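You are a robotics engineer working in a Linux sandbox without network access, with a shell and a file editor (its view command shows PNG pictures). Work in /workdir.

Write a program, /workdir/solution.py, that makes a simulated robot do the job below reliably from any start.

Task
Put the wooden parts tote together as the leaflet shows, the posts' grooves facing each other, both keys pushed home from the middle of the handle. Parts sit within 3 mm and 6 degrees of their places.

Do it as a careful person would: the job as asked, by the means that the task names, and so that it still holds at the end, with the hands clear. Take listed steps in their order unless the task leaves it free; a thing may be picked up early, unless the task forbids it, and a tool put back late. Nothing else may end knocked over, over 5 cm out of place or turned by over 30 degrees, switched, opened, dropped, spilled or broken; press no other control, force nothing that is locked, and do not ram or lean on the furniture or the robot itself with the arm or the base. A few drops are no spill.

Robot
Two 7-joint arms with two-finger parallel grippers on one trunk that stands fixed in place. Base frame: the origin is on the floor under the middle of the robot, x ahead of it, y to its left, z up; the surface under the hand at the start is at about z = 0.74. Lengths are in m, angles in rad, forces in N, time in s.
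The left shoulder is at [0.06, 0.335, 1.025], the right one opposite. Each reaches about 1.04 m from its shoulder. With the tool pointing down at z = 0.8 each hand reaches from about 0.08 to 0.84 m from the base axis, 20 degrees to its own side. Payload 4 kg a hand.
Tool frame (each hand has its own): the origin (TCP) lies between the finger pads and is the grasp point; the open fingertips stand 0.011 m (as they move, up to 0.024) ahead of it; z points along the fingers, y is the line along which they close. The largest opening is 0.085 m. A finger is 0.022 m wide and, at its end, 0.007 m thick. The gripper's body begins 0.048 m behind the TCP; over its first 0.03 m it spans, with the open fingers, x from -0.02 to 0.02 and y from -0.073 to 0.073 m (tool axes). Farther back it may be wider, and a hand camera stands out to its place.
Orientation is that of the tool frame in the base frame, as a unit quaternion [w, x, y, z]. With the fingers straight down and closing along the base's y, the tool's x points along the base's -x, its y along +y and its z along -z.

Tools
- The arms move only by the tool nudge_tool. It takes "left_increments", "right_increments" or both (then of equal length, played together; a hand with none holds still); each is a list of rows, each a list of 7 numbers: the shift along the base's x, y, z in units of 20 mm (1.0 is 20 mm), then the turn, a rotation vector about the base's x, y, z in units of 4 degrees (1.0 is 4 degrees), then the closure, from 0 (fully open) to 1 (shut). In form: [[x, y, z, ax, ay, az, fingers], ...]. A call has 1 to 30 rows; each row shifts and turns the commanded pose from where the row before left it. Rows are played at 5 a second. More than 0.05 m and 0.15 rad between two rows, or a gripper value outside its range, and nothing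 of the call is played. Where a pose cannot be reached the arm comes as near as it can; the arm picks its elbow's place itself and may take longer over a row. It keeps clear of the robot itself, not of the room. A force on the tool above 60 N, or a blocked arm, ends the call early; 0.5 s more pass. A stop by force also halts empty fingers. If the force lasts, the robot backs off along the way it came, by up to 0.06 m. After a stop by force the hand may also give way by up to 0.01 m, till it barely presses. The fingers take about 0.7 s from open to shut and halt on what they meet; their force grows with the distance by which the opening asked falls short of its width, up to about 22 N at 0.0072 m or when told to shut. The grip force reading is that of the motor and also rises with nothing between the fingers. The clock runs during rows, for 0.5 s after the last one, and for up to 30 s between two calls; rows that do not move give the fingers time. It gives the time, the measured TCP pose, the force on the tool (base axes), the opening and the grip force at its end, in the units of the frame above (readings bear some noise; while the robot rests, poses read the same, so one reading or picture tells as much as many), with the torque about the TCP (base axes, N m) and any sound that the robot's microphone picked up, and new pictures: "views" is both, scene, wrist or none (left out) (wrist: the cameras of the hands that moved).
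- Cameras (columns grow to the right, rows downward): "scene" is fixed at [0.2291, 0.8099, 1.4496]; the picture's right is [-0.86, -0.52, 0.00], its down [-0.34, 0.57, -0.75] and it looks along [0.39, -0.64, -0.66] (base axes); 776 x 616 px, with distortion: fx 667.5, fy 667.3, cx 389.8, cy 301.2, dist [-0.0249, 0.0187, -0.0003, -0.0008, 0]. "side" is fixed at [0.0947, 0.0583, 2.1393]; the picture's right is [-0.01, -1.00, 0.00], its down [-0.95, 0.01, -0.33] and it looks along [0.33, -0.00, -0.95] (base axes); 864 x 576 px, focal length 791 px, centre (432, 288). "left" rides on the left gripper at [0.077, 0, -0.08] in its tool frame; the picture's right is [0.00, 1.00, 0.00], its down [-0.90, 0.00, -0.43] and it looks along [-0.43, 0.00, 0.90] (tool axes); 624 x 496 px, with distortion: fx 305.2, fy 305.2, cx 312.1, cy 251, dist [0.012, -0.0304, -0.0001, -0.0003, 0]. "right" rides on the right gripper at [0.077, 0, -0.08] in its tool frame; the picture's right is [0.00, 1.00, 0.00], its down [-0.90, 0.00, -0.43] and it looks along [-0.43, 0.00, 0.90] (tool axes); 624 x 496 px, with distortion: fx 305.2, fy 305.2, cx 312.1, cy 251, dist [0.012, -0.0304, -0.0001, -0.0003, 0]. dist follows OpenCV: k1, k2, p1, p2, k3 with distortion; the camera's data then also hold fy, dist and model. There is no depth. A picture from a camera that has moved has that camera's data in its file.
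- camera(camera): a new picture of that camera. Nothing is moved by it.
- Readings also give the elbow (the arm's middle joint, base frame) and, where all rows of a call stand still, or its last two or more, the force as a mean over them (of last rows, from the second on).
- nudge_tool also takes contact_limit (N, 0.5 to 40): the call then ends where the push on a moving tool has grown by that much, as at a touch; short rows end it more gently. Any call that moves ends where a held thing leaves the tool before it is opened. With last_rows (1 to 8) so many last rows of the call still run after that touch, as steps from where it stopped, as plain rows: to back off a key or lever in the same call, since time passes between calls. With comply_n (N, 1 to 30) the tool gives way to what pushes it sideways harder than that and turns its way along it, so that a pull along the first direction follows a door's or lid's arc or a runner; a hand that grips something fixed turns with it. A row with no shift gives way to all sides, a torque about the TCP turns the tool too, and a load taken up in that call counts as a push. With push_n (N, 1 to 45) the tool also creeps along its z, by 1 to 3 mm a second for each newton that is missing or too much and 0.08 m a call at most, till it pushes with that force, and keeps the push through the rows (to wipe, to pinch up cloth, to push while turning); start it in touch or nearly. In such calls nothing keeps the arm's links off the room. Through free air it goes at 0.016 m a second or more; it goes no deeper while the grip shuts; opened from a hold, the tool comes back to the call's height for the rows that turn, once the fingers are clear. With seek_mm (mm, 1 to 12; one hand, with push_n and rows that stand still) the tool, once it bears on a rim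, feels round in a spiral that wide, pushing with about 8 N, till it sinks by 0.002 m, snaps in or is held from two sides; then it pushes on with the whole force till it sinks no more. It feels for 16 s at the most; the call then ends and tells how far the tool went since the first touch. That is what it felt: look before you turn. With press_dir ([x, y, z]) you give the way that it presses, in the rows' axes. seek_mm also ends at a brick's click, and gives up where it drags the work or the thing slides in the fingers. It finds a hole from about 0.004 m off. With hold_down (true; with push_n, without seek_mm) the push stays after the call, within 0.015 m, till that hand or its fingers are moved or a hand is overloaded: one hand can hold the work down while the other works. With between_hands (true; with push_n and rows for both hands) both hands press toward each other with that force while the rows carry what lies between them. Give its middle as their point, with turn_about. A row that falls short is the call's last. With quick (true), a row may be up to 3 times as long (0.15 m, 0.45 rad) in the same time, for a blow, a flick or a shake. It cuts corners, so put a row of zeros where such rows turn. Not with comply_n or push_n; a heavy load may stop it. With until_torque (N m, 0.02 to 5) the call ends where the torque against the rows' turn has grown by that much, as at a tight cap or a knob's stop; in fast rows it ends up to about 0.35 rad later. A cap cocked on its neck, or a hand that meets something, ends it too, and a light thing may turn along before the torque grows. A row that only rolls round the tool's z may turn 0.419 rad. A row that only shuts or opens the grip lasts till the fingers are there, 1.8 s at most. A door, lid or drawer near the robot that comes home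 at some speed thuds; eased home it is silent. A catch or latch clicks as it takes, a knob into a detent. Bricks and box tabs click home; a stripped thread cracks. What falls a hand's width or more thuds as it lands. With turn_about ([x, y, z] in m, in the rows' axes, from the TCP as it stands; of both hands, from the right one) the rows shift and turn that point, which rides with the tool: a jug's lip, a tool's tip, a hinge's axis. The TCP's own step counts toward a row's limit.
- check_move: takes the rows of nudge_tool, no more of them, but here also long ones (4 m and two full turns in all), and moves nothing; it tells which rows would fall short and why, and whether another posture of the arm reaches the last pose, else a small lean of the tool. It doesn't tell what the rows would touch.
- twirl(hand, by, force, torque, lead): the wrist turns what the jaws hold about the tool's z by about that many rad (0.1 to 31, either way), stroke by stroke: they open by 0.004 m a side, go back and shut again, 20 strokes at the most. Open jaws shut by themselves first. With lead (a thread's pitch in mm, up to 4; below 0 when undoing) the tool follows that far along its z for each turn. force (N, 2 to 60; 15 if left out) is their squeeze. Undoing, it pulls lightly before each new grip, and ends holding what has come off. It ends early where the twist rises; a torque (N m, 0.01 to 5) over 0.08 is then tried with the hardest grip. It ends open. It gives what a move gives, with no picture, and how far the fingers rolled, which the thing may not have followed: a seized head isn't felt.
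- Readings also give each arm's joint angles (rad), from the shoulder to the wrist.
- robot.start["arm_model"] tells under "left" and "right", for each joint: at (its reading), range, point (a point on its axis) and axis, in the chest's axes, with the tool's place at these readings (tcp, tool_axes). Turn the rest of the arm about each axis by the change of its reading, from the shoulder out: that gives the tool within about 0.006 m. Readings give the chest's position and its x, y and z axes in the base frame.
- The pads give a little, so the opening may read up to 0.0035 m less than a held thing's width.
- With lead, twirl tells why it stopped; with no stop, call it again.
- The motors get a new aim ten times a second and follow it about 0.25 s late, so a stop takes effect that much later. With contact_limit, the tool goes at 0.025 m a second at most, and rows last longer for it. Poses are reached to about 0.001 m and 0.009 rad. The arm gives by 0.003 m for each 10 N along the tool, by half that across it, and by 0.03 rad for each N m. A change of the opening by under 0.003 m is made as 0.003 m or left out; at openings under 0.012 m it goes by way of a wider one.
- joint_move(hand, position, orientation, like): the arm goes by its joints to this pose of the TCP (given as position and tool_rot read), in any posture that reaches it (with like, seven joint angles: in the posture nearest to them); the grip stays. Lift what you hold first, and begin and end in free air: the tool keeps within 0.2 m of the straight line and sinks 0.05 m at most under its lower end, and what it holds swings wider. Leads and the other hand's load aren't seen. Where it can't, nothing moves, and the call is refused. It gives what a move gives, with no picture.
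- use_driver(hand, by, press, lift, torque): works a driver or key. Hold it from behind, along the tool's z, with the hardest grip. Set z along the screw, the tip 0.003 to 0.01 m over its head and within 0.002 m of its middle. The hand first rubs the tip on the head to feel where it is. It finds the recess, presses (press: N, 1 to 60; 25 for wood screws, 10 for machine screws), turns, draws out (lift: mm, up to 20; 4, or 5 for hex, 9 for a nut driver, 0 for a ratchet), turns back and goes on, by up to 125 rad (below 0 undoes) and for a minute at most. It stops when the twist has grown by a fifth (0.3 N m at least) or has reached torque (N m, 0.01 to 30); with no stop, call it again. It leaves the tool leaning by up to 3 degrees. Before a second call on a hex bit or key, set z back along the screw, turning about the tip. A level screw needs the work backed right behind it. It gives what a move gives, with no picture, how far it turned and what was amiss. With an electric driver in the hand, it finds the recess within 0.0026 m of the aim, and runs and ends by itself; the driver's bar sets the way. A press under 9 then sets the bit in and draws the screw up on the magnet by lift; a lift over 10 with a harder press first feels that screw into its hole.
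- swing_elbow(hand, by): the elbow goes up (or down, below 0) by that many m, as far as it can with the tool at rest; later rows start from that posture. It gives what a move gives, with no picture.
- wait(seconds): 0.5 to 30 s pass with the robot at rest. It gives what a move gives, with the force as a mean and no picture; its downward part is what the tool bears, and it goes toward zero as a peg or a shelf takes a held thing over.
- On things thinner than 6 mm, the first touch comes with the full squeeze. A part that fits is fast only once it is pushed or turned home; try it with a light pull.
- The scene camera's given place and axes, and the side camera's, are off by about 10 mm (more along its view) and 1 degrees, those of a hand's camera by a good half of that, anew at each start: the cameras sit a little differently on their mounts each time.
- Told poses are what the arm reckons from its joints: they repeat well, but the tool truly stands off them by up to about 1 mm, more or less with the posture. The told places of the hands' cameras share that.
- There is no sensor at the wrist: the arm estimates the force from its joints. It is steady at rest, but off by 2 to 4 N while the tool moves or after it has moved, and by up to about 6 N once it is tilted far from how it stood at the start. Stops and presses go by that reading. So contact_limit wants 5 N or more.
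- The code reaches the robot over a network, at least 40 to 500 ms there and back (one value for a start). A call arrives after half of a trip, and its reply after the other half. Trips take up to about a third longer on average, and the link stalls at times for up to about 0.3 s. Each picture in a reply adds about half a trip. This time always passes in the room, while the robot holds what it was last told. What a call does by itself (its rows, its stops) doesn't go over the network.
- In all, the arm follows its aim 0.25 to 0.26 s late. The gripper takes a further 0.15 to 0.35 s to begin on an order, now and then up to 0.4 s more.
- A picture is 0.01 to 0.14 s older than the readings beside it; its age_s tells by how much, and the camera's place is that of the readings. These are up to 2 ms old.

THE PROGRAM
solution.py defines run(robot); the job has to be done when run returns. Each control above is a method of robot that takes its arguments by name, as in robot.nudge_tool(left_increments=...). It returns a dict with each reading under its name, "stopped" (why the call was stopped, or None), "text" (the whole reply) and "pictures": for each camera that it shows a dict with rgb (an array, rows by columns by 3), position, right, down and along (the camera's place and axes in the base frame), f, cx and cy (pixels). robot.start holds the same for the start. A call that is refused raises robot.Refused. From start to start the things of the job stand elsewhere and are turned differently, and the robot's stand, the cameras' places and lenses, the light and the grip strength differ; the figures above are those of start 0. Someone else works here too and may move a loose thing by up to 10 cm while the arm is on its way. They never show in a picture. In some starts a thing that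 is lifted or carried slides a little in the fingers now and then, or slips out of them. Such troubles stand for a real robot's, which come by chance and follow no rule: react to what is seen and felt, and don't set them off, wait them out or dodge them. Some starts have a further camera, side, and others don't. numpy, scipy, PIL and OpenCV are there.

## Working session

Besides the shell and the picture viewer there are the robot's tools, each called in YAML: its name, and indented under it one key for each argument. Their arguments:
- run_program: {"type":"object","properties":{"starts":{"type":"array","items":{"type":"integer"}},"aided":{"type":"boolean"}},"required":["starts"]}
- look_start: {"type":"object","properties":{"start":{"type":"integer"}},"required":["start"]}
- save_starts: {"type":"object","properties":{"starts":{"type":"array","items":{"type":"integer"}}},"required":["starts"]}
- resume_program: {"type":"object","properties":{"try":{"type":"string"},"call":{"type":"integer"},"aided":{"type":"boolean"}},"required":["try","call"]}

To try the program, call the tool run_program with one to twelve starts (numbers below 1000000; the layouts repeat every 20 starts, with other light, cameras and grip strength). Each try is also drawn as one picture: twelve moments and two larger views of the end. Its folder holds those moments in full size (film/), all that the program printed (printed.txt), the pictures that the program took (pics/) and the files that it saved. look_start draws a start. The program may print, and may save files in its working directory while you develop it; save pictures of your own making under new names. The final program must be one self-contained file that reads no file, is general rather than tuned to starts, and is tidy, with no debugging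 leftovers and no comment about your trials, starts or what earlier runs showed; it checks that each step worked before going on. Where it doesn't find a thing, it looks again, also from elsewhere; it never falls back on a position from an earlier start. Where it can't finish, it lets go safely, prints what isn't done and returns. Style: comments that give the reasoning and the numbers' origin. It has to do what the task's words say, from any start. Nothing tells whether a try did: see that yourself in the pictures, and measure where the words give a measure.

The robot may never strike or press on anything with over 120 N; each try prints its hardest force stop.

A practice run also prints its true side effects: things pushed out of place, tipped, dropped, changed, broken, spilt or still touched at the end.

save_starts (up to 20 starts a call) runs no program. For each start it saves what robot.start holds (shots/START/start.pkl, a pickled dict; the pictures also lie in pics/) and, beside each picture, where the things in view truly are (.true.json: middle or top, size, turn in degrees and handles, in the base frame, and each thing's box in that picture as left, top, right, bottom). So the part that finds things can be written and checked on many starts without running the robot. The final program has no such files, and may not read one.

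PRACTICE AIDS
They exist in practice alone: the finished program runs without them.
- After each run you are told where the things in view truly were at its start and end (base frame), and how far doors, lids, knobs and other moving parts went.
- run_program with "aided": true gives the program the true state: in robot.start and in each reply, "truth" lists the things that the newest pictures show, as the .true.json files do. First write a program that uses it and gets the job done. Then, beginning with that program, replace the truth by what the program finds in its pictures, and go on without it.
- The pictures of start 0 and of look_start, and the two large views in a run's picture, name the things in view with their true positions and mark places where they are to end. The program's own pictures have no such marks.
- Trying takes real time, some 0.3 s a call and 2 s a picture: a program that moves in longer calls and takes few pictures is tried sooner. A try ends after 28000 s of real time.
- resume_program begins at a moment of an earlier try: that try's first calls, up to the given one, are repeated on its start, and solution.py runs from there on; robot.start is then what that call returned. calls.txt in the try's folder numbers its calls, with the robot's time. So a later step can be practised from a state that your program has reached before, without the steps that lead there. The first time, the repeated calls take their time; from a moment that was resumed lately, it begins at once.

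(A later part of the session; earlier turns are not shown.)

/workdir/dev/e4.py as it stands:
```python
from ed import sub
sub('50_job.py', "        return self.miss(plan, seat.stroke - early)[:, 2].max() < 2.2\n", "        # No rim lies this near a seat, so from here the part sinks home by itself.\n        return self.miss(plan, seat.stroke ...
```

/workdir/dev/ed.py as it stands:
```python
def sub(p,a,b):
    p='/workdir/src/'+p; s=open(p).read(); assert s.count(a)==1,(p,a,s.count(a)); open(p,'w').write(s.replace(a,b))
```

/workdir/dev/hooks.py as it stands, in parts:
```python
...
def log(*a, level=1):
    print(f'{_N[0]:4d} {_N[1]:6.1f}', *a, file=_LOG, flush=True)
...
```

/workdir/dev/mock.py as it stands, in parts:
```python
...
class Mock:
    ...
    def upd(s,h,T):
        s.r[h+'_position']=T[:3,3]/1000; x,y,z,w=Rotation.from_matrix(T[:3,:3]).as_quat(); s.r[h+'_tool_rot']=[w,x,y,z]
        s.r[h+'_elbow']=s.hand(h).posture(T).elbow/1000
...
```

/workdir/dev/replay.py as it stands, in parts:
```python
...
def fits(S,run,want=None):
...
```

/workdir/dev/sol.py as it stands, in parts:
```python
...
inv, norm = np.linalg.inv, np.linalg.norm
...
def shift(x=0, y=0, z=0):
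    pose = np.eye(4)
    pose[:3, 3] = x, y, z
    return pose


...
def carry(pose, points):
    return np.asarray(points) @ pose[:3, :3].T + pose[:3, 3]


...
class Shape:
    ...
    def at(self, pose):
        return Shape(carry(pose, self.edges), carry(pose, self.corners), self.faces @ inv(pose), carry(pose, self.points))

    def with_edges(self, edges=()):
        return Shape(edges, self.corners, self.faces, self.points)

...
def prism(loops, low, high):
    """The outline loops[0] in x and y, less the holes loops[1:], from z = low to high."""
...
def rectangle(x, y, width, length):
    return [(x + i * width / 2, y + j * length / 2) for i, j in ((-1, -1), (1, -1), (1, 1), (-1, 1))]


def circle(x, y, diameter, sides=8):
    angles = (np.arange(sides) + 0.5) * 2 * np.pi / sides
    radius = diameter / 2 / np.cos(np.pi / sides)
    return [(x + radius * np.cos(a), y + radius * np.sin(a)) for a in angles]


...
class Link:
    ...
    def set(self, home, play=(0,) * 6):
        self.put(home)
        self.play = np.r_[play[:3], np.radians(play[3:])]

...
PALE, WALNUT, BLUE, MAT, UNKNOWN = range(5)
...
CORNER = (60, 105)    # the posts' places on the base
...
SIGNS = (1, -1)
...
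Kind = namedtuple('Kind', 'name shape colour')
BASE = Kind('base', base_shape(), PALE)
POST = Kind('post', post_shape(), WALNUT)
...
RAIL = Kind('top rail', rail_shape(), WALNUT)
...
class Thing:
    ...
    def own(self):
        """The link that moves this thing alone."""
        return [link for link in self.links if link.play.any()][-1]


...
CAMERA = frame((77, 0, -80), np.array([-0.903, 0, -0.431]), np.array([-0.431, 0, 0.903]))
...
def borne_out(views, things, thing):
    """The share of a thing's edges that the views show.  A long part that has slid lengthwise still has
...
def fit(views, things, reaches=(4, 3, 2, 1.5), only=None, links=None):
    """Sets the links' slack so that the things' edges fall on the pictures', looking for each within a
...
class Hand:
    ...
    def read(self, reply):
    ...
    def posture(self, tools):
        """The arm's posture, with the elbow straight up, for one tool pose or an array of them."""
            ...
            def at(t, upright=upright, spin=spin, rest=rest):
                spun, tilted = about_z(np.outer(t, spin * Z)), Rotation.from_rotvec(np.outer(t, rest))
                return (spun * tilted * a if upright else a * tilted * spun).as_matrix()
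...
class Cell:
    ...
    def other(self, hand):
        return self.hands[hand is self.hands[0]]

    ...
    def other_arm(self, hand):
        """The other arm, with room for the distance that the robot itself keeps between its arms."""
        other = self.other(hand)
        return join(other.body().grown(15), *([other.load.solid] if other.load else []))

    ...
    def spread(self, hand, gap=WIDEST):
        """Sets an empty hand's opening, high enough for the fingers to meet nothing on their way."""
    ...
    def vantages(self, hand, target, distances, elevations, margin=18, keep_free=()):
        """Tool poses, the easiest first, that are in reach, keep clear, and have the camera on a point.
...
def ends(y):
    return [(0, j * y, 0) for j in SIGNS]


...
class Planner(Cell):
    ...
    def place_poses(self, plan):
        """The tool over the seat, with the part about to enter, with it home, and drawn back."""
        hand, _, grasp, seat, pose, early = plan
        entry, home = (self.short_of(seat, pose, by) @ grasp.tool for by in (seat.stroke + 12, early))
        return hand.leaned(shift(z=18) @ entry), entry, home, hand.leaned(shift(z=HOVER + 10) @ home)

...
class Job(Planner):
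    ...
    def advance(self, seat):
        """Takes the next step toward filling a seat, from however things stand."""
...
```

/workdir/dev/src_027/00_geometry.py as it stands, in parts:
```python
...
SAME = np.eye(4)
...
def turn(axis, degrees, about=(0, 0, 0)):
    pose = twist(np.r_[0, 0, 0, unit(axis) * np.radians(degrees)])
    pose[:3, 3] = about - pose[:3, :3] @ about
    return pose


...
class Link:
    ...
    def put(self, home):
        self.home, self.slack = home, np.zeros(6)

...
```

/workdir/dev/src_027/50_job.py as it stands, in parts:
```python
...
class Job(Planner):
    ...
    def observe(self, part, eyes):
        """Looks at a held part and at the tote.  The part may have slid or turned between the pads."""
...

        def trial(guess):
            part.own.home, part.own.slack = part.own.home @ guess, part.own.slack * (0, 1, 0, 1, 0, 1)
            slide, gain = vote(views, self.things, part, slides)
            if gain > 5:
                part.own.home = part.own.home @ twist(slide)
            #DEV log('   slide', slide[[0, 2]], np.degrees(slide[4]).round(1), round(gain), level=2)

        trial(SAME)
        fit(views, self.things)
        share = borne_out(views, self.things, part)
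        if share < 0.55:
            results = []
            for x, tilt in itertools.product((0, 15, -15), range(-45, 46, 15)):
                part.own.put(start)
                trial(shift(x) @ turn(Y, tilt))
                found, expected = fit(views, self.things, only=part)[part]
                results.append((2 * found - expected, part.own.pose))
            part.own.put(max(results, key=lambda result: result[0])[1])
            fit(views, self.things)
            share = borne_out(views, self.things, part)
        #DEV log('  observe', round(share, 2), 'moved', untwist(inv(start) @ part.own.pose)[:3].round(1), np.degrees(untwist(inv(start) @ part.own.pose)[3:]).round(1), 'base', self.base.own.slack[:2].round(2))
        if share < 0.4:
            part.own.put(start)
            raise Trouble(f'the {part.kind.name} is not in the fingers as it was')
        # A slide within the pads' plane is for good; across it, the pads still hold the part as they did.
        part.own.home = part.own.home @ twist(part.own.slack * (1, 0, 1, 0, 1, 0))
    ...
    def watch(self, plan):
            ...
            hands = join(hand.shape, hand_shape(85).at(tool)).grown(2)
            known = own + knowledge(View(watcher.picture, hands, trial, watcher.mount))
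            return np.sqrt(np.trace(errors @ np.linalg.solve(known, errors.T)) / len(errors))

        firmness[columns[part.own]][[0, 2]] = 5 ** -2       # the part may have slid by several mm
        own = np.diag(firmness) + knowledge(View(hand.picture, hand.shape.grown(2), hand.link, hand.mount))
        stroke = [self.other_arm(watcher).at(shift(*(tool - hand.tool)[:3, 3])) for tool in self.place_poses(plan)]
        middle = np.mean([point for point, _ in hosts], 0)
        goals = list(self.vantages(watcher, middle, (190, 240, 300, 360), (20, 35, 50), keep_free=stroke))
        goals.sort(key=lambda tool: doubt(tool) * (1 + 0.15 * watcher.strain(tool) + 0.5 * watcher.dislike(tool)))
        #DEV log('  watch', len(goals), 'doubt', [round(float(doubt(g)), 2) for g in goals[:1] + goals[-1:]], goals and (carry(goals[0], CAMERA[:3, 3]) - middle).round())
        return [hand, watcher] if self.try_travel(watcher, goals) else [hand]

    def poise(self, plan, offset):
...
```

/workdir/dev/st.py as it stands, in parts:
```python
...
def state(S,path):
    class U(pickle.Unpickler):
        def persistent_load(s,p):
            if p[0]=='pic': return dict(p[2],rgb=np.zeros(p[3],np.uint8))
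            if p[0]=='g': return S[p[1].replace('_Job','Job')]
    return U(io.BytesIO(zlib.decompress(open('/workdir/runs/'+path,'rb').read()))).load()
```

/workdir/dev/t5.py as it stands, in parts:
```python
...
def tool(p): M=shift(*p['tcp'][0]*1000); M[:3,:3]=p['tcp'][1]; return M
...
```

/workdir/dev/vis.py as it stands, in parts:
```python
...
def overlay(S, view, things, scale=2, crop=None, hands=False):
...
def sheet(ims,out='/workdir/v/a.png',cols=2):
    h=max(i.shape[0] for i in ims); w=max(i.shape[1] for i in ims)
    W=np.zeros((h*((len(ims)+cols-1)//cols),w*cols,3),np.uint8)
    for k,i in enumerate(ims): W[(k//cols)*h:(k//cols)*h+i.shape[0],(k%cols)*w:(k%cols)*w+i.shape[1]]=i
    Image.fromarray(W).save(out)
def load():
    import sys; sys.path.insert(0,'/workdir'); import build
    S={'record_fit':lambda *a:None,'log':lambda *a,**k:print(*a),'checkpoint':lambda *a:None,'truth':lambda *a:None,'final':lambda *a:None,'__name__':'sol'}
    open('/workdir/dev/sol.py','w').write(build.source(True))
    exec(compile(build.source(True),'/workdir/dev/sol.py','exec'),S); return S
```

View /workdir/v/a.png

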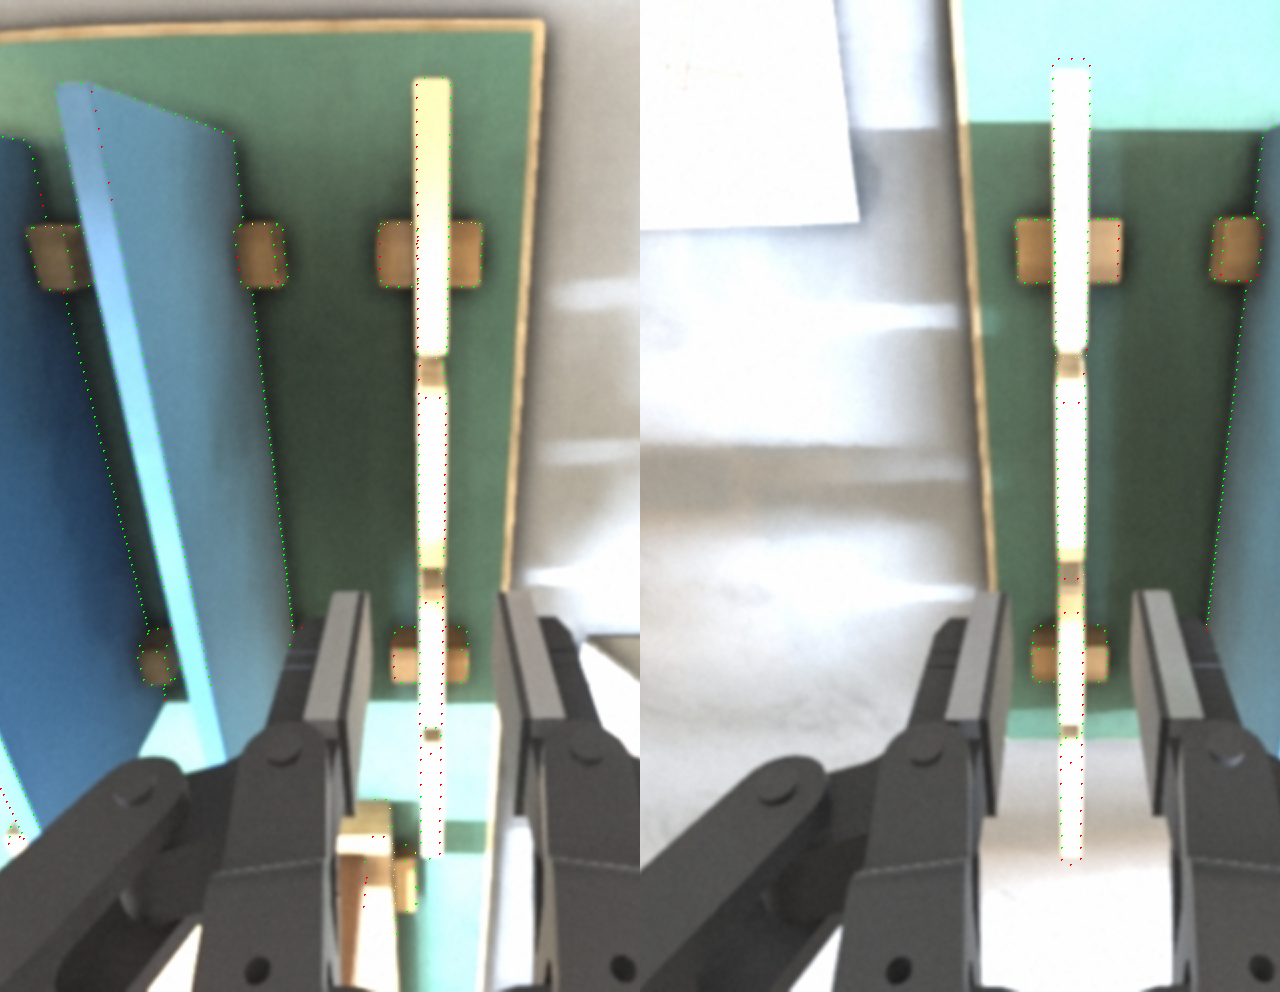

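```bash
cd /workdir && for b in 021 023 027; do echo "batch $b"; grep -h " watch " runs/${b}_*/log.txt | awk '{n=$4; if(n>5)n="6+"; c[n]++} END{for(k in c) printf "%s:%d ", k, c[k]; print ""}'; done; for f in runs/02[137]_*/log.txt; do awk -v f=$f '/PLAN/{p=$0} / watch [012] /{print f, $4, "|", substr(p,12,110)}' $f; done; grep -A25 "PLAN top rail \[-60" runs/023_start119/log.txt | grep "PLAN\|watch"
```

```text
batch 021
4:6 6+:199 0:1 1:1 
batch 023
5:1 6+:20 
batch 027
4:2 5:2 6+:204 0:1 3:1 
runs/021_start73/log.txt 1 |  PLAN top rail [-60.   0.] left from [-140.  285.] tool z [ 0.    0.57 -0.82] y [-1.  0.  0.] at [ 0. -7. 22.]
runs/021_start77/log.txt 0 |  PLAN top rail [-60.   0.] left from [-140.  285.] tool z [ 0.    0.57 -0.82] y [-1.  0.  0.] at [ 0. -7. 22.]
runs/027_start119/log.txt 0 |  PLAN top rail [-60.   0.] left from [-140.  285.] tool z [ 0.   -0.57 -0.82] y [1. 0. 0.] at [ 0.  7. 22.] ar
 687  997.4 PLAN top rail [-60.   0.] left from [-140.  285.] tool z [ 0.   -0.41 -0.91] y [1. 0. 0.] at [ 0.  5. 22.] area 130
```

```bash
cd /workdir && cat build.py; ls dev; ls runs/027_start119/*.pkl | tr '\n' ' '; sed -n 1,80p dev/devhead.py 2>/dev/null
```

```text
"""python3 build.py [dev] : concatenates src/*.py into solution.py (dev adds the hooks in dev/hooks.py)"""
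import glob, sys, re
def source(dev=False):
    s=''.join(open(f).read() for f in sorted(glob.glob('/workdir/src/[0-9]*.py')))
    if dev: s=re.sub(r'^(\s*)#DEV ',r'\1',s,flags=re.M)
    else: s=re.sub(r'^\s*#DEV .*\n','',s,flags=re.M)
    return s
if __name__=='__main__':
    dev=len(sys.argv)>1
    s=source(dev)
    if dev:
        o=dict(a.split('=',1) for a in sys.argv[2:])
        if 'state' in o:
            import base64
            o['call']=re.search(r'state_(\d+)',o['state'])[1]; o['state']=base64.b64encode(open(o['state'],'rb').read()).decode()
        if 'extra' in o: o['extra']=open(o['extra']).read()
        s+='\n\nOPTS='+repr(o)+'\n'+open('/workdir/dev/hooks.py').read()
    open('/workdir/solution.py','w').write(s)
    print(len(s.splitlines()),'lines')
a1.py
b1.py
b2.py
c1.py
c2.py
c3.py
clean_022.py
cover.py
crop.py
d1.pkl
d2.pkl
drops.py
e1.py
e2.py
e3.py
e4.py
ed.py
f1.py
f2.py
f3.py
f4.py
fit1.pkl
fit2.pkl
fit3.pkl
fitdims.py
g1.py
g2.py
g3.py
g4.py
g5.py
geo.py
h1.py
h2.py
h3.py
hooks.py
i1.py
k1.py
k2.py
k3.py
k4.py
k5.py
l1.py
l2.py
l3.py
l4.py
l5.py
m1.py
m2.py
m3.py
m4.py
m5.py
m6.py
mock.py
motiontest.py
o1.py
p1.py
pmodel.py
q1.py
q2.py
r1.py
replay.py
show.py
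sol.py
src_014
src_015
src_017
src_019
src_021
src_022
src_022b
src_027
st.py
starts.py
sumry.sh
t1.py
t2.py
t3.py
t4.py
t5.py
vis.py
w1.py
w2.py
w3.py
w4.py
why.py
x.sh
x_dragtest.py
x_drop.py
x_fatal.py
x_guard.py
x_jam.py
x_near.py
x_once.py
x_probe.py
runs/027_start119/fits.pkl runs/027_start119/state_1014.pkl runs/027_start119/state_1037.pkl runs/027_start119/state_1054.pkl runs/027_start119/state_1085.pkl runs/027_start119/state_1128.pkl runs/027_start119/state_113.pkl runs/027_start119/state_150.pkl runs/027_start119/state_197.pkl runs/027_start119/state_233.pkl runs/027_start119/state_287.pkl runs/027_start119/state_340.pkl runs/027_start119/state_383.pkl runs/027_start119/state_433.pkl runs/027_start119/state_474.pkl runs/027_start119/state_545.pkl runs/027_start119/state_590.pkl runs/027_start119/state_630.pkl runs/027_start119/state_673.pkl runs/027_start119/state_78.pkl runs/027_start119/state_788.pkl runs/027_start119/state_862.pkl runs/027_start119/state_897.pkl runs/027_start119/state_908.pkl runs/027_start119/state_943.pkl runs/027_start119/state_993.pkl 
```

```bash
cd /workdir/dev && cat st.py; cat hooks.py | head -90
```

```text
"""loads a saved state"""
import pickle,zlib,io,numpy as np
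def state(S,path):
    class U(pickle.Unpickler):
        def persistent_load(s,p):
            if p[0]=='pic': return dict(p[2],rgb=np.zeros(p[3],np.uint8))
            if p[0]=='g': return S[p[1].replace('_Job','Job')]
    return U(io.BytesIO(zlib.decompress(open('/workdir/runs/'+path,'rb').read()))).load()
# ---- development hooks (never in the final file)
import pickle as _pk, io as _io, time as _time, traceback as _tb, base64 as _b64, zlib as _zl
_LOG = open('log.txt', 'w'); _FITS = open('fits.pkl', 'wb'); _N = [0, 0.0, None]; _KEEP = [0]
np.set_printoptions(suppress=True, linewidth=200, legacy='1.25')
def log(*a, level=1):
    print(f'{_N[0]:4d} {_N[1]:6.1f}', *a, file=_LOG, flush=True)
class _P(_pk.Pickler):
    def persistent_id(self, o):
        if isinstance(o, _Robot): return ('robot',)
        if isinstance(o, dict) and 'rgb' in o and 'serial' in o: return ('pic', o['serial'], {k: v for k, v in o.items() if k != 'rgb'}, o['rgb'].shape)
        if isinstance(o, np.ndarray) and o.ndim >= 2 and o.shape[0] > 400 and o.shape[1] > 400 and not (_KEEP[0] and o.ndim == 2): return ('none',)
        if id(o) in _IDS: return ('g', _IDS[id(o)])
_IDS = {id(v): k for k, v in globals().items() if k[0] != '_' and (isinstance(v, (Kind, Shape)) or isinstance(v, type) and v.__module__ == Link.__module__)}
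def _dump(o):
    f = _io.BytesIO(); _P(f).dump(o); return _zl.compress(f.getvalue(), 1)
def record_fit(views, things, reaches, only):
    _pk.dump((_N[0], _dump((views, things, reaches, only))), _FITS); _FITS.flush()
def truth(tag=''):
    for t in (_N[2] or {}).get('truth', []): log('TRUTH', tag, {k: v for k, v in t.items() if k not in ('box', 'boxes')})
def final(job):
    checkpoint(job); views = job.look_at_tote(); truth('end')
    for seat in job.seats[5:]: job.seen_in(seat, seat.part, views)
def checkpoint(job):
    _KEEP[0] = 1; open(f'state_{_N[0]}.pkl', 'wb').write(_dump(job)); _KEEP[0] = 0
class _Robot:
    def __init__(s, r):
        s.r = r; s.Refused = r.Refused; s.start = r.start
        for c, p in s.start.get('pictures', {}).items(): p['serial'] = f'000_{c}'
    def __getattr__(s, name):
        def f(**k):
            _N[0] += 1
            r = getattr(s.r, name)(**k); _N[1] = r.get('time_s', _N[1]); _N[2] = r
            for c, p in r.get('pictures', {}).items(): p['serial'] = f'{_N[0]:03d}_{c}'
            if r.get('sound') or 'sound' in r.get('text', '') or 'heard' in r.get('text', ''): log('SOUND', [l for l in r['text'].splitlines() if 'sound' in l or 'heard' in l])
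            if r.get('stopped') and 'contact_limit' not in k: log('TEXT', r['text'][:400])
            return r
        return f
class _U(_pk.Unpickler):
    def persistent_load(self, p):
        if p[0] == 'robot': return self.robot
        if p[0] == 'pic': return dict(p[2], rgb=np.zeros(p[3], np.uint8))
        if p[0] == 'g': return globals()[p[1]]
_Job = Job
def Job(robot):
    if 'state' not in OPTS: return _Job(robot)
    u = _U(_io.BytesIO(_zl.decompress(_b64.b64decode(OPTS['state'])))); u.robot = robot
    _N[0] = int(OPTS['call']); job = u.load()
    return job
_IDS[id(_Job)] = '_Job'
_run = run
def run(robot):
    t = _time.time()
    try:
        if 'extra' in OPTS: exec(OPTS['extra'], globals())
        _run(_Robot(robot))
    except Exception:
        log(_tb.format_exc()); print(_tb.format_exc()[-800:])
    log('END real', round(_time.time() - t), 'cpu', round(_time.process_time()))
```

```bash
cd /workdir/dev && cat > r2.py <<'EOF'
"""the watcher's vantages for the near rail, from a saved state"""
import sys,pickle,numpy as np
sys.argv=['mock','0']
import mock,st
from mock import *
S=mock.S
def go(path,start):
    job=st.state(S,path)
    m=Mock(pickle.load(open(f'/workdir/shots/{start}/start.pkl','rb'))); job.robot=m; m.job=job
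    for h in job.hands: m.upd(h.name,h.tool); m.r[h.name+'_finger_gap']=h.gap/1000
    seat=next(s for s in job.seats if not s.part)
    class Done(Exception): pass
    def watch(self,plan):
        hand,part,_,seat,pose,_=plan; w=self.other(hand); self.spread(w)
        hosts=self.hosts(seat,pose); middle=np.mean([p for p,_ in hosts],0)
        stroke=[self.other_arm(w).at(shift(*(tool-hand.tool)[:3,3])) for tool in self.place_poses(plan)]
        print('tool z',hand.tool[:3,2].round(2),'wrist',hand.posture(hand.tool).wrist.round(),'elbow',hand.elbow.round(),'middle',middle.round())
        for name,t,d,e in (('as is',middle,(190,240,300,360),(20,35,50)),('far',middle,(420,500),(20,35,50)),('steep',middle,(190,240,300,360,420,500),(65,80)),('low',middle,(190,240,300,360,420,500),(8,)),('all',middle,(150,270,330,420,500),(10,28,43,60))):
            g=list(self.vantages(w,t,d,e,keep_free=stroke))
            print(name,len(g),[(carry(x,CAMERA[:3,3])-middle).round().astype(int).tolist() for x in g[:8]])
        raise Done
    w0=Job.watch; Job.watch=watch
    try:
        for _ in range(3): job.advance(seat)
    except Done: pass
    Job.watch=w0
import glob,re
go('027_start119/state_673.pkl',19)
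for run,s in(('021_start77',17),('021_start73',13)):
    n=[l.split()[0] for l in open(f'/workdir/runs/{run}/log.txt') if 'PLAN top rail [-60' in l][0]
    go(f'{run}/state_{n}.pkl',s)
EOF
timeout 500 python3 r2.py
```

```text
PLAN top rail [-60.   0.] left from [-140.  285.] tool z [ 0.   -0.57 -0.82] y [1. 0. 0.] at [ 0.  7. 22.] area 130
tool z [-0.    0.57 -0.82] wrist [ 455. -115. 1153.] elbow [ 271.   95. 1299.] middle [455.  70. 865.]
as is 0 []
far 3 [[-1, -395, 141], [207, -354, 286], [197, -343, 141]]
steep 0 []
low 2 [[-1, -357, 48], [178, -309, 48]]
all 2 [[187, -320, 197], [-1, -442, 233]]
PLAN top rail [-60.   0.] left from [-140.  285.] tool z [ 0.    0.57 -0.82] y [-1.  0.  0.] at [ 0. -7. 22.] area 130
tool z [-0.    0.57 -0.82] wrist [ 405. -164. 1153.] elbow [ 246.   67. 1294.] middle [405.  20. 865.]
as is 0 []
far 4 [[1, -393, 143], [196, -340, 144], [204, -353, 286], [-1, -343, 240]]
steep 0 []
low 2 [[1, -355, 50], [177, -307, 50]]
all 4 [[1, -412, 73], [184, -320, 197], [1, -440, 234], [206, -356, 73]]
PLAN top rail [-60.   0.] left from [-140.  285.] tool z [ 0.    0.57 -0.82] y [-1.  0.  0.] at [ 0. -7. 22.] area 130
tool z [ 0.    0.57 -0.82] wrist [ 405. -164. 1153.] elbow [ 246.   68. 1293.] middle [405.  20. 865.]
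as is 1 [[150, -262, 210]]
far 4 [[1, -401, 148], [199, -349, 147], [206, -361, 292], [-1, -351, 244]]
steep 0 []
low 2 [[1, -364, 53], [181, -316, 52]]
all 5 [[2, -333, 58], [187, -327, 201], [1, -447, 240], [211, -364, 76], [-188, -328, 200]]
```

```bash
cd /workdir/dev && cat > r1.py <<'EOF'
import vis,replay,numpy as np,sys
S=vis.load(); S['log']=lambda *a,**k:None; globals().update({k:v for k,v in S.items() if k[:2]!='__'})
L=[o for n,o in replay.fits(S,'027_start119',lambda k:k==695)]
ims=[]
for o in (L[0],L[1],L[-1]):
    views,things,reaches,only=o
    rail=[t for t in things if t.kind is RAIL and len(t.links)==3 and not t.seat][0]
    if o is L[0]: fit(views,things,reaches,links=views[0].links[:1])
    fit(views,things)
    print(borne_out(views,things,rail))
    ims.append(vis.overlay(S,views[0],things,2,crop=(215,0,415,400)))
vis.sheet(ims,'/workdir/v/a.png',3)
EOF
python3 r1.py
```

```text
0.9135696811701078
0.44356620108895395
0.5561067019400353
```

View /workdir/v/a.png

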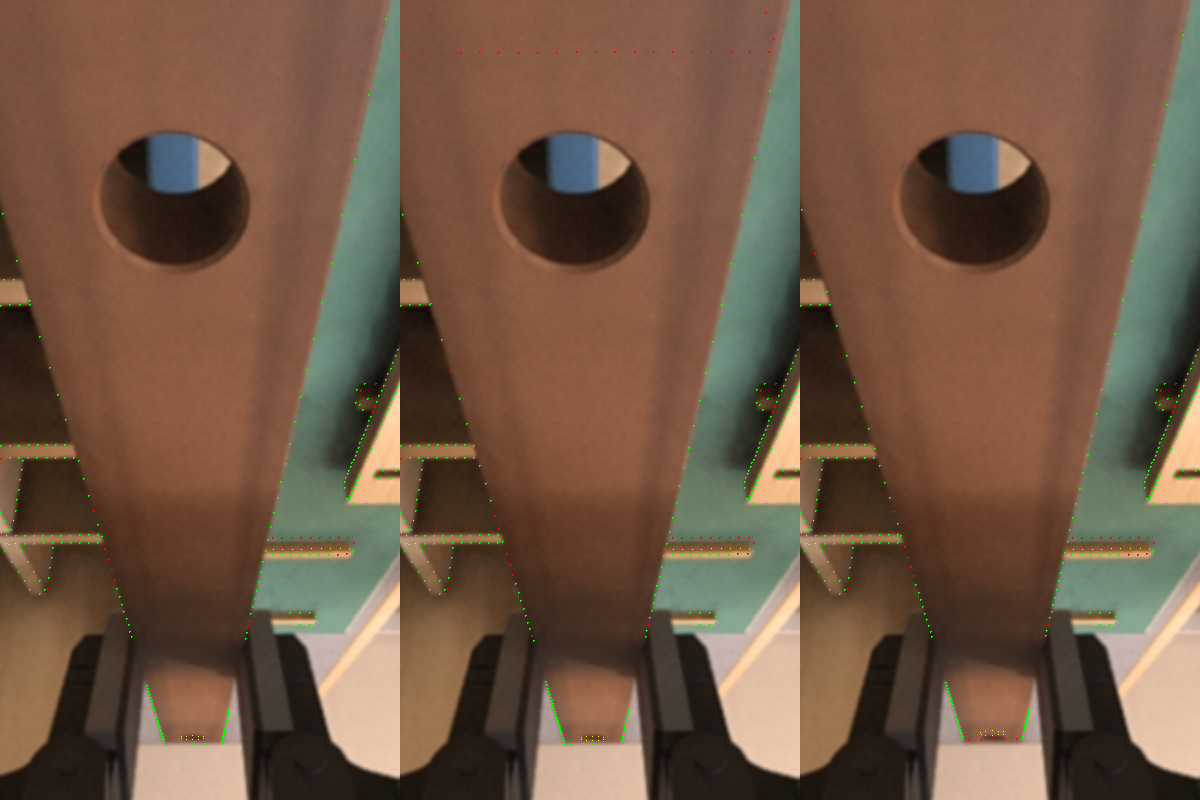

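```bash
cd /workdir && sed -n 1,110p src/10_kit.py; sed -n 95,200p src/00_geometry.py
```

```text
# ---------------------------------------------------------------- the kit
# All sizes are measured on the kit.  A part's origin is the middle of its underside and its
# length runs along y.  The kit's origin is on the mat, under the middle of the tote's base,
# with x away from the robot.

PALE, WALNUT, BLUE, MAT, UNKNOWN = range(5)
TABLE_Z = 740
BOARD = 14            # the thickness of the board that the kit is laid out on
BASE_SIZE = np.array([164, 254])
FLOOR = 18            # the top of the base
CORNER = (60, 105)    # the posts' places on the base
POST_TOP = 94         # a post's shoulder; its dowel stands 13 mm higher
SIGNS = (1, -1)


def base_shape():
    sockets = [rectangle(i * CORNER[0], j * CORNER[1], 22.5, 22.5) for i in SIGNS for j in SIGNS]
    groove = rectangle(0, 0, 6.6, 184.7)
    outline = rectangle(0, 0, *BASE_SIZE)
    edges = join(prism([outline], 0, FLOOR), prism(sockets, 4, FLOOR), prism([groove], 11.5, FLOOR)).edges
    solid = join(prism([outline, groove] + sockets, 0, FLOOR), prism([outline], 0, 4), prism([groove], 0, 11.5))
    return solid.with_edges(edges)


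def post_shape():
    """The grooves face +x and +y."""
    s, g, d = 10.9, 3.65, 4.6
    outline = [(-s, -s), (s, -s), (s, -g), (d, -g), (d, g), (s, g), (s, s), (g, s), (g, d), (-g, d), (-g, s), (-s, s)]
    return join(prism([outline], 0, POST_TOP), prism([circle(0, 0, 8)], POST_TOP, 107).with_edges())


def long_divider_shape():
    slots = [(y + u, z) for y in (51, 0, -51)
             for u, z in ((4.8, 65.9), (3.5, 63.2), (3.5, 35.5), (-3.5, 35.5), (-3.5, 63.2), (-4.8, 65.9))]
    end = [(92, 0), (92, 6.5), (101.4, 6.5), (101.4, 65.9)]
    return sheet([end + slots + [(-u, v) for u, v in end[::-1]]], 5.8)


def rail_shape():
    bar = box(0, 0, 21.8, 236, 0, 8.9)
    rims = [prism([circle(0, j * CORNER[1], 9.1, 12)], 0, 8.9).edges[1::3] for j in SIGNS]
    return bar.with_edges(np.concatenate([bar.edges] + rims))


def key_shape():
    """The shank points along +y, flush with the underside; the origin is under the head's face."""
    return join(box(0, -6.3, 15.7, 12.6, 0, 15.8), prism([mirrored([(3.8, 0), (3.8, 21), (2.6, 25.2)])], 0, 7.6))


Kind = namedtuple('Kind', 'name shape colour')
BASE = Kind('base', base_shape(), PALE)
POST = Kind('post', post_shape(), WALNUT)
LONG = Kind('long divider', long_divider_shape(), PALE)
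END = Kind('end panel', sheet([mirrored([(54.4, 0), (54.4, 78.8), (45.1, 78.8), (19, 138), (10.9, 138),
                                         (10.9, 166.9), (9.5, 169.9)]), rectangle(0, 154.5, 9.4, 10.2)], 5.8), PALE)
SIDE = Kind('side panel', sheet([rectangle(0, 39.4, 198.8, 78.8)], 5.8), BLUE)
SHORT = Kind('short divider', sheet([mirrored([(3.6, 31), (3.6, 2.7), (4.9, 0), (56.3, 0), (56.3, 59.5)])], 5.8), PALE)
RAIL = Kind('top rail', rail_shape(), WALNUT)
HANDLE = Kind('handle', prism([rectangle(0, 0, 36, 264)] + [rectangle(0, j * CORNER[1], 23, 7.1) for j in SIGNS], 0, 12), PALE)
KEY = Kind('key', key_shape(), WALNUT)

# Where the board's racks hold the parts: x, y and z, and for a panel how far from its middle
# the two pairs of blocks stand that keep it upright.
RACKED = [(POST, -130, -190 - 60 * i, 0, None) for i in range(4)] + [
    (LONG, 100, 285, 0, 70), (END, 100, -205, 0, 35), (END, 100, -345, 0, 35),
    (SIDE, 45, 285, 0, 70), (SIDE, -10, 285, 0, 70),
    (SHORT, 35, -205, 0, 35), (SHORT, 35, -345, 0, 35), (SHORT, -30, -205, 0, 35),
    (RAIL, -80, 285, 8, None), (RAIL, -140, 285, 8, None), (HANDLE, -155, 0, 8, None)]


def fixture_shape():
    """All the pale wood that is fixed to the board: stops, bearers, blocks and the posts' rack."""
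    stops = [box(i * 88, j * 76.2, 9.7, 39.7, 0, 7.8) for i in SIGNS for j in SIGNS]
    stops += [box(0, j * 133, 39.7, 9.7, 0, 7.8) for j in SIGNS]
    bearers = [box(x, y + j * 70, length, 7.7, 0, 7.8)
               for x, y, length in ((-155, 0, 49.7), (-110, 285, 99.5)) for j in SIGNS]
    blocks = [box(x + i * 8.5, y + j * spread, 10, 15.5, 0, 13.6)
              for _, x, y, _, spread in RACKED if spread for i in SIGNS for j in SIGNS]
    holes = [rectangle(x, y, 24, 24) for kind, x, y, _, _ in RACKED if kind is POST]
    return join(*stops, *bearers, *blocks, prism([rectangle(-130, -280, 40, 220)] + holes, 0, 10))


FIXTURES = Kind('fixtures', fixture_shape(), PALE)
# The mat's own rim is too close to the board's for its edges to be told apart.
GREEN_MAT = Kind('mat', box(-23.6, 0, 343, 814, -BOARD, 0).with_edges(), MAT)
RIM = Kind('board', box(-23.6, 0, 349, 820, -BOARD, -0.5).with_edges(), PALE)

# What the arms keep out of besides the kit: the table, the wall beyond the board's right end,
# the tool rack on that wall, and the cloth in the corner.
ROOM = join(box(300, 0, 1200, 2400, -200, -BOARD), box(0, -770, 2000, 200, -200, 1200),
            box(-730, -635, 600, 70, 350, 900), box(330, -540, 230, 240, -BOARD, 40))
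SURROUNDINGS = Kind('room', ROOM.with_edges(), UNKNOWN)
# The leaflet is a card of 422 x 304 mm that leans back at 61 degrees on an easel.  The origin is its foot's middle.
WEDGE = prism([[(0, 0), (210, 0), (147.4, 265.9)]], -211, 211).at(turn(X, 90))
EASEL = Kind('easel', WEDGE.with_edges(), UNKNOWN)
CARD = Kind('leaflet', WEDGE.with_edges(WEDGE.edges[[2, 6, 7, 8]]), UNKNOWN)


def middle_of(kind):
    return (kind.shape.corners.min((0, 1)) + kind.shape.corners.max((0, 1))) / 2


class Thing:
    """A part or a piece of the board.  Its pose is the product of a chain of links."""

    def __init__(self, kind, *links):
        self.kind, self.links = kind, links
        self.seat = None
    """Edges, to be seen in pictures; convex blocks and points along their edges, to keep clear of.

    A block has eight corners and three pairs of opposite faces.  A face is a plane
    (n, d) with n . p + d > 0 outside.
    """

    def __init__(self, edges, corners, faces, points):
        self.edges = np.reshape(edges, (-1, 2, 3))
        self.corners = np.reshape(corners, (-1, 8, 3))
        self.faces = np.reshape(faces, (-1, 6, 4))
        self.points = np.reshape(points, (-1, 3))

    def at(self, pose):
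        return Shape(carry(pose, self.edges), carry(pose, self.corners), self.faces @ inv(pose), carry(pose, self.points))

    def with_edges(self, edges=()):
        return Shape(edges, self.corners, self.faces, self.points)

    def grown(self, by):
        """The blocks alone, each of their faces moved outward."""
        corners = self.corners + 1.7 * by * unit(self.corners - self.corners.mean(1, keepdims=True))
        return Shape([], corners, self.faces - (0, 0, 0, by), self.points)

    def bounds(self):
        return self.corners.min(1), self.corners.max(1)

    def distance(self, points, horizon):
        """Each point's distance from the blocks (below 0 inside), up to the horizon."""
        low, high = self.bounds
        out = np.full(len(points), float(horizon))
        blocks = np.flatnonzero(((points.max(0) > low - horizon) & (points.min(0) < high + horizon)).all(1))
        near = np.ones((len(points), len(blocks)), bool)
        for k in range(3):
            near &= points[:, k, None] > low[blocks, k] - horizon
            near &= points[:, k, None] < high[blocks, k] + horizon
        i, j = np.nonzero(near)
        faces = self.faces[blocks[j]]
        out_by = np.einsum('nfk,nk->nf', faces[..., :3], points[i]) + faces[..., 3]
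        out_by = np.maximum(out_by[:, ::2], out_by[:, 1::2])
        np.minimum.at(out, i, norm(np.maximum(out_by, 0), axis=1) + np.minimum(out_by.max(1), 0))
        return out


def join(*shapes):
    return Shape(*(np.concatenate([getattr(s, name) for s in shapes]) for name in ('edges', 'corners', 'faces', 'points')))


def prism(loops, low, high):
    """The outline loops[0] in x and y, less the holes loops[1:], from z = low to high."""
    sides = [(a, b) for loop in loops for a, b in zip(loop, loop[1:] + loop[:1])]
    edges = [e for a, b in sides
             for e in ([(*a, low), (*b, low)], [(*a, high), (*b, high)], [(*a, low), (*a, high)])]
    corners, faces = [], []
    levels = sorted({round(y, 6) for loop in loops for _, y in loop})
    # Between two levels that have a corner on them the outline falls into trapezoids.
    for y0, y1 in zip(levels, levels[1:]):
        middle = (y0 + y1) / 2
        cuts = []
        for a, b in sides:
            if (a[1] - middle) * (b[1] - middle) < 0:
                slope = (b[0] - a[0]) / (b[1] - a[1])
                cuts.append((a[0] + slope * (middle - a[1]), slope))
        cuts.sort()
        for (x0, k0), (x1, k1) in zip(cuts[::2], cuts[1::2]):
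            corners.append([(x + k * (y - middle), y, z)
                            for x, k in ((x0, k0), (x1, k1)) for y in (y0, y1) for z in (low, high)])
            planes = np.array([[-1, k0, 0, x0 - k0 * middle], [1, -k1, 0, k1 * middle - x1],
                               [0, -1, 0, y0], [0, 1, 0, -y1], [0, 0, -1, low], [0, 0, 1, -high]])
            faces.append(planes / norm(planes[:, :3], axis=1, keepdims=True))
    # With points 6 mm apart along the edges, no panel is thin enough to pass between them.
    points = np.concatenate([np.linspace(a, b, int(norm(np.subtract(b, a)) / 6) + 2) for a, b in edges])
    return Shape(edges, corners, faces, np.unique(points.round(3), axis=0))


def rectangle(x, y, width, length):
    return [(x + i * width / 2, y + j * length / 2) for i, j in ((-1, -1), (1, -1), (1, 1), (-1, 1))]


def circle(x, y, diameter, sides=8):
    angles = (np.arange(sides) + 0.5) * 2 * np.pi / sides
    radius = diameter / 2 / np.cos(np.pi / sides)
    return [(x + radius * np.cos(a), y + radius * np.sin(a)) for a in angles]


def mirrored(half):
    return half + [(-u, v) for u, v in half[::-1]]


def box(x, y, width, length, low, high):
    return prism([rectangle(x, y, width, length)], low, high)


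def sheet(loops, thickness):
    """A plate with its outline in y and z, and its thickness along x."""
    return prism(loops, -thickness / 2, thickness / 2).at(frame((0, 0, 0), Z, X))


def clearance(moving, pose, fixed, horizon):
    """The gap between two shapes, the first at a pose.  Where two polyhedra meet, an edge of
    one enters the other, so it is enough to try the edges of each against the other."""
    mine = carry(pose, moving.points)
    near = ((fixed.points > mine.min(0) - horizon) & (fixed.points < mine.max(0) + horizon)).all(1)
    gap = fixed.distance(mine, horizon).min()
    if near.any():
        gap = min(gap, moving.distance(carry(inv(pose), fixed.points[near]), horizon).min())
```

```bash
cd /workdir/dev && grep -n "class Link" -A32 ../src/00_geometry.py; python3 - <<'EOF'
from ed import sub
sub('50_job.py','''        goals = list(self.vantages(watcher, middle, (190, 240, 300, 360), (20, 35, 50), keep_free=stroke))
''','''        goals = list(self.vantages(watcher, middle, (190, 240, 300, 360), (20, 35, 50), keep_free=stroke))
        if len(goals) < 3:
            # Where the carrying arm leans over to the watcher's side, there is room only farther off.
            goals += self.vantages(watcher, middle, (420, 500), (20, 35, 50), keep_free=stroke)
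''')
sub('50_job.py','''        trial(SAME)
        fit(views, self.things)
        share = borne_out(views, self.things, part)
        if share < 0.55:
            results = []
            for x, tilt in itertools.product((0, 15, -15), range(-45, 46, 15)):
                part.own.put(start)
                trial(shift(x) @ turn(Y, tilt))
                found, expected = fit(views, self.things, only=part)[part]
                results.append((2 * found - expected, part.own.pose))
''','''        def judged():
            found, expected = fit(views, self.things, only=part)[part]
            return 2 * found - expected, part.own.pose

        trial(SAME)
        fit(views, self.things)
        share = borne_out(views, self.things, part)
        if share < 0.55:
            # Either the part has moved farther than a vote reaches, or the vote erred and it hasn't moved at all.
            part.own.put(start)
            results = [judged()]
            for x, tilt in itertools.product((0, 15, -15), range(-45, 46, 15)):
                part.own.put(start)
                trial(shift(x) @ turn(Y, tilt))
                results.append(judged())
''')
EOF
cat > r3.py <<'EOF'
"""observe() on recorded pictures"""
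import vis,replay,numpy as np,sys,types
S=vis.load(); S['log']=lambda *a,level=1: print(*a) if a[0].strip()=='observe' else None; globals().update({k:v for k,v in S.items() if k[:2]!='__'})
np.set_printoptions(suppress=True,legacy='1.25')
for call in (695,):
    n,(views,things,reaches,only)=next(replay.fits(S,'027_start119',lambda k:k==call))
    rail=[t for t in things if t.kind is RAIL and len(t.links)==3 and not t.seat][0]
    fit(views,things,reaches,links=views[0].links[:1])
    job=types.SimpleNamespace(things=things,look=lambda *e:views,base=[t for t in things if t.kind is BASE][0])
    Job.observe(job,rail,[])
EOF
python3 r3.py; sed -n 989,1033p ../runs/027_start119/log.txt | grep -v "play\|raised\|slide" | cut -c1-160
```

```text
204:class Link:
205-    """One step in a chain of poses: where it should be, how far it may be off (one standard
206-    deviation, in mm and degrees along its own axes), and how far it was last seen to be off."""
207-
208-    def __init__(self, home, play=(0,) * 6):
209-        self.set(home, play)
210-
211-    def set(self, home, play=(0,) * 6):
212-        self.put(home)
213-        self.play = np.r_[play[:3], np.radians(play[3:])]
214-
215-    def put(self, home):
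216-        self.home, self.slack = home, np.zeros(6)
217-
218-    @property
219-    def pose(self):
220-        return self.home @ twist(self.slack)
221-
222-
223-def chained(links):
224-    return functools.reduce(np.matmul, [link.pose for link in links], SAME)
  observe 0.92 moved [-0.5  0.1  0.9] [-0.1 -0.2 -0.1] base [0.51 0.31]
 716 1034.5 TROUBLE the top rail would not go in
 720 1039.4   watch 3 doubt [0.51, 0.67] [ 147. -254.  208.]
 730 1049.3    borne out 136 158 across 4 12
 730 1049.3   observe 0.62 moved [ 0.1  0.  -0. ] [ 0.1  0.  -0. ] base [0.46 0.09]
 730 1049.3    host post [0.  0.1 0.1] [-0.1 -0.2 -0.5] 0
 730 1049.3    host post [ 0.1 -0.  -0. ] [-0.   0.6  1. ] 0
 733 1051.7    borne out 132 150 across 3 12
 733 1051.7    borne out 137 158 across 4 12
 733 1051.7   observe 0.62 moved [ 7.9 -0.  -5.5] [ 0.2  0.  -0.1] base [0.5  0.09]
```

```bash
cd /workdir/dev && cat > r4.py <<'EOF'
"""rail with and without real holes, on recorded fits"""
import vis,replay,numpy as np,sys,types,pickle,re
S=vis.load(); S['log']=lambda *a,**k:None; globals().update({k:v for k,v in S.items() if k[:2]!='__'})
np.set_printoptions(suppress=True,legacy='1.25',linewidth=200)
OLD=RAIL
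def holed(d):
    outline=rectangle(0,0,21.8,236); holes=[circle(0,j*CORNER[1],d,12) for j in SIGNS]
    return Kind('top rail',prism([outline]+holes,0,8.9).with_edges(np.concatenate([prism([outline],0,8.9).edges,prism(holes,0,8.9).edges[1::3]])),WALNUT)
NEW=holed(9.1)
for run in sys.argv[1:]:
    L=open(f'/workdir/runs/{run}/log.txt').read().splitlines()
    on=False; picks=[]; ends=[]
    for l in L:
        if ' PLAN ' in l: on='top rail' in l
        if on and 'pick look' in l: picks.append(int(l.split()[0]))
        if on and 'pushed to 15.5' in l: want=True
        if on and ' seen ' in l and locals().get('want'): ends.append(int(l.split()[0])); want=False
    out={}
    for name,kind in(('old',OLD),('new',NEW)):
        S['RAIL']=kind; seen=set()
        for n,(views,things,reaches,only) in replay.fits(S,run,lambda k:k in picks+ends):
            if reaches!=(4,3,2,1.5) or only or n in seen: continue
            seen.add(n)
            eye=views[0].pose[:3,3]
            rail=min((t for t in things if t.kind is kind and not t.seat),key=lambda t:norm(t.pose[:3,3]-views[0].links[0].pose[:3,3]))
            fit(views,things); fit(views,things)
            share=borne_out(views,things,rail)
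            if n in ends:
                posts=sorted((t for t in things if t.kind is POST),key=lambda t:norm(t.pose[:2,3]-rail.pose[:2,3]))[:2]
                off=np.mean([carry(inv(rail.pose),carry(p.pose,100*Z)) for p in posts],0)[:2]
            else: off=rail.own.slack[:2]
            out.setdefault(n,[]).append((round(float(share),2),off.round(2).tolist()))
    for n,v in out.items(): print(run[-8:],'end ' if n in ends else 'pick',n,*v,flush=True)
EOF
(timeout 560 python3 r4.py 027_start111 027_start119 027_start84 027_start85 027_start86 027_start87 > /tmp/b1.txt 2>&1 & timeout 560 python3 r4.py 027_start88 027_start89 027_start90 027_start91 027_start94 027_start96 > /tmp/b2.txt 2>&1; wait); cat /tmp/b1.txt /tmp/b2.txt | sort -k2,2 -s
```

```text
start111 end  655 (0.88, [0.69, 0.13]) (0.88, [0.69, 0.12])
start111 end  698 (0.89, [0.02, 0.43]) (0.9, [0.01, 0.46])
start119 end  669 (0.89, [-0.33, 0.07]) (0.88, [-0.3, 0.85])
start119 end  784 (0.89, [0.44, 0.57]) (0.89, [0.45, 0.09])
_start84 end  896 (0.88, [0.19, -0.63]) (0.88, [0.23, -0.59])
_start84 end  933 (0.87, [-0.24, 0.62]) (0.88, [-0.25, 0.71])
_start85 end  694 (0.9, [-0.79, 0.33]) (0.9, [-0.78, 0.37])
_start85 end  730 (0.92, [0.17, 0.42]) (0.92, [0.17, 0.4])
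_start86 end  953 (0.78, [-0.71, 0.14]) (0.79, [-0.68, 0.29])
_start86 end  986 (0.82, [-0.42, 0.43]) (0.83, [-0.42, 0.34])
_start87 end  654 (0.96, [0.44, -0.03]) (0.96, [0.45, 0.06])
_start87 end  691 (0.97, [-0.14, 0.42]) (0.97, [-0.15, 0.45])
_start88 end  645 (0.84, [0.31, -0.4]) (0.84, [0.23, -0.15])
_start88 end  710 (0.91, [0.52, -0.13]) (0.91, [0.52, -0.16])
_start89 end  719 (0.89, [-0.15, -0.02]) (0.89, [-0.18, 0.24])
_start89 end  772 (0.93, [-0.37, 0.24]) (0.93, [-0.4, 0.26])
_start90 end  802 (0.92, [0.48, 0.19]) (0.92, [0.49, 0.1])
_start90 end  846 (0.87, [0.2, -0.41]) (0.87, [0.2, -0.46])
_start91 end  723 (0.88, [-0.01, 0.04]) (0.88, [-0.01, 0.05])
_start91 end  831 (0.9, [0.28, 0.43]) (0.89, [0.22, 0.3])
_start94 end  693 (0.91, [0.1, 0.28]) (0.91, [0.1, 0.24])
_start94 end  744 (0.94, [0.4, -0.42]) (0.94, [0.39, -0.42])
_start96 end  718 (0.87, [-0.03, 0.3]) (0.88, [-0.02, 0.11])
_start96 end  782 (0.89, [-0.15, -0.46]) (0.89, [-0.13, -0.49])
start111 pick 613 (0.98, [0.14, 0.28]) (0.98, [0.14, 0.03])
start111 pick 671 (0.98, [0.21, 0.18]) (0.98, [0.21, -0.01])
start119 pick 637 (0.97, [0.04, -0.07]) (0.97, [0.04, -0.11])
start119 pick 681 (0.94, [-0.1, -0.18]) (0.95, [-0.1, 0.03])
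_start84 pick 861 (0.96, [-0.01, -0.2]) (0.96, [-0.01, -0.23])
_start84 pick 910 (0.61, [0.2, 0.1]) (0.69, [-0.09, -1.01])
_start85 pick 659 (0.97, [0.01, 0.3]) (0.97, [-0.01, -0.19])
_start85 pick 707 (0.96, [-0.35, -1.6]) (0.96, [-0.36, -1.61])
_start86 pick 914 (0.95, [0.02, -0.92]) (0.96, [0.02, -1.05])
_start86 pick 964 (0.97, [0.05, 0.74]) (0.96, [0.03, 0.09])
_start87 pick 619 (0.98, [0.03, -0.13]) (0.98, [0.02, -0.13])
_start87 pick 669 (0.56, [0.11, -0.43]) (0.7, [0.12, -0.79])
_start88 pick 615 (0.96, [0.02, 0.24]) (0.96, [0.02, 0.27])
_start88 pick 656 (0.97, [0.26, 0.89]) (0.95, [0.1, 0.03])
_start89 pick 674 (0.97, [0.03, -0.64]) (0.97, [0.04, -0.56])
_start89 pick 731 (0.94, [-0.48, -1.25]) (0.94, [-0.48, -1.33])
_start90 pick 763 (0.96, [-0.03, -0.6]) (0.96, [-0.03, -0.66])
_start90 pick 813 (0.98, [0.13, 0.81]) (0.98, [0.06, 0.12])
_start91 pick 683 (0.98, [0.11, -0.07]) (0.98, [0.12, 0.15])
_start91 pick 738 (0.99, [1.07, 0.74]) (0.98, [1.06, 2.97])
_start91 pick 793 (0.67, [-0.62, 1.86]) (0.67, [-0.58, 1.85])
_start94 pick 651 (0.99, [-0.03, -0.11]) (0.99, [-0.01, -0.05])
_start94 pick 705 (0.56, [-0.07, -0.39]) (0.55, [-0.1, -0.55])
_start96 pick 679 (0.95, [-0.03, -0.1]) (0.95, [-0.03, -0.06])
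_start96 pick 729 (0.95, [0.3, 0.65]) (0.95, [0.09, 0.02])
```

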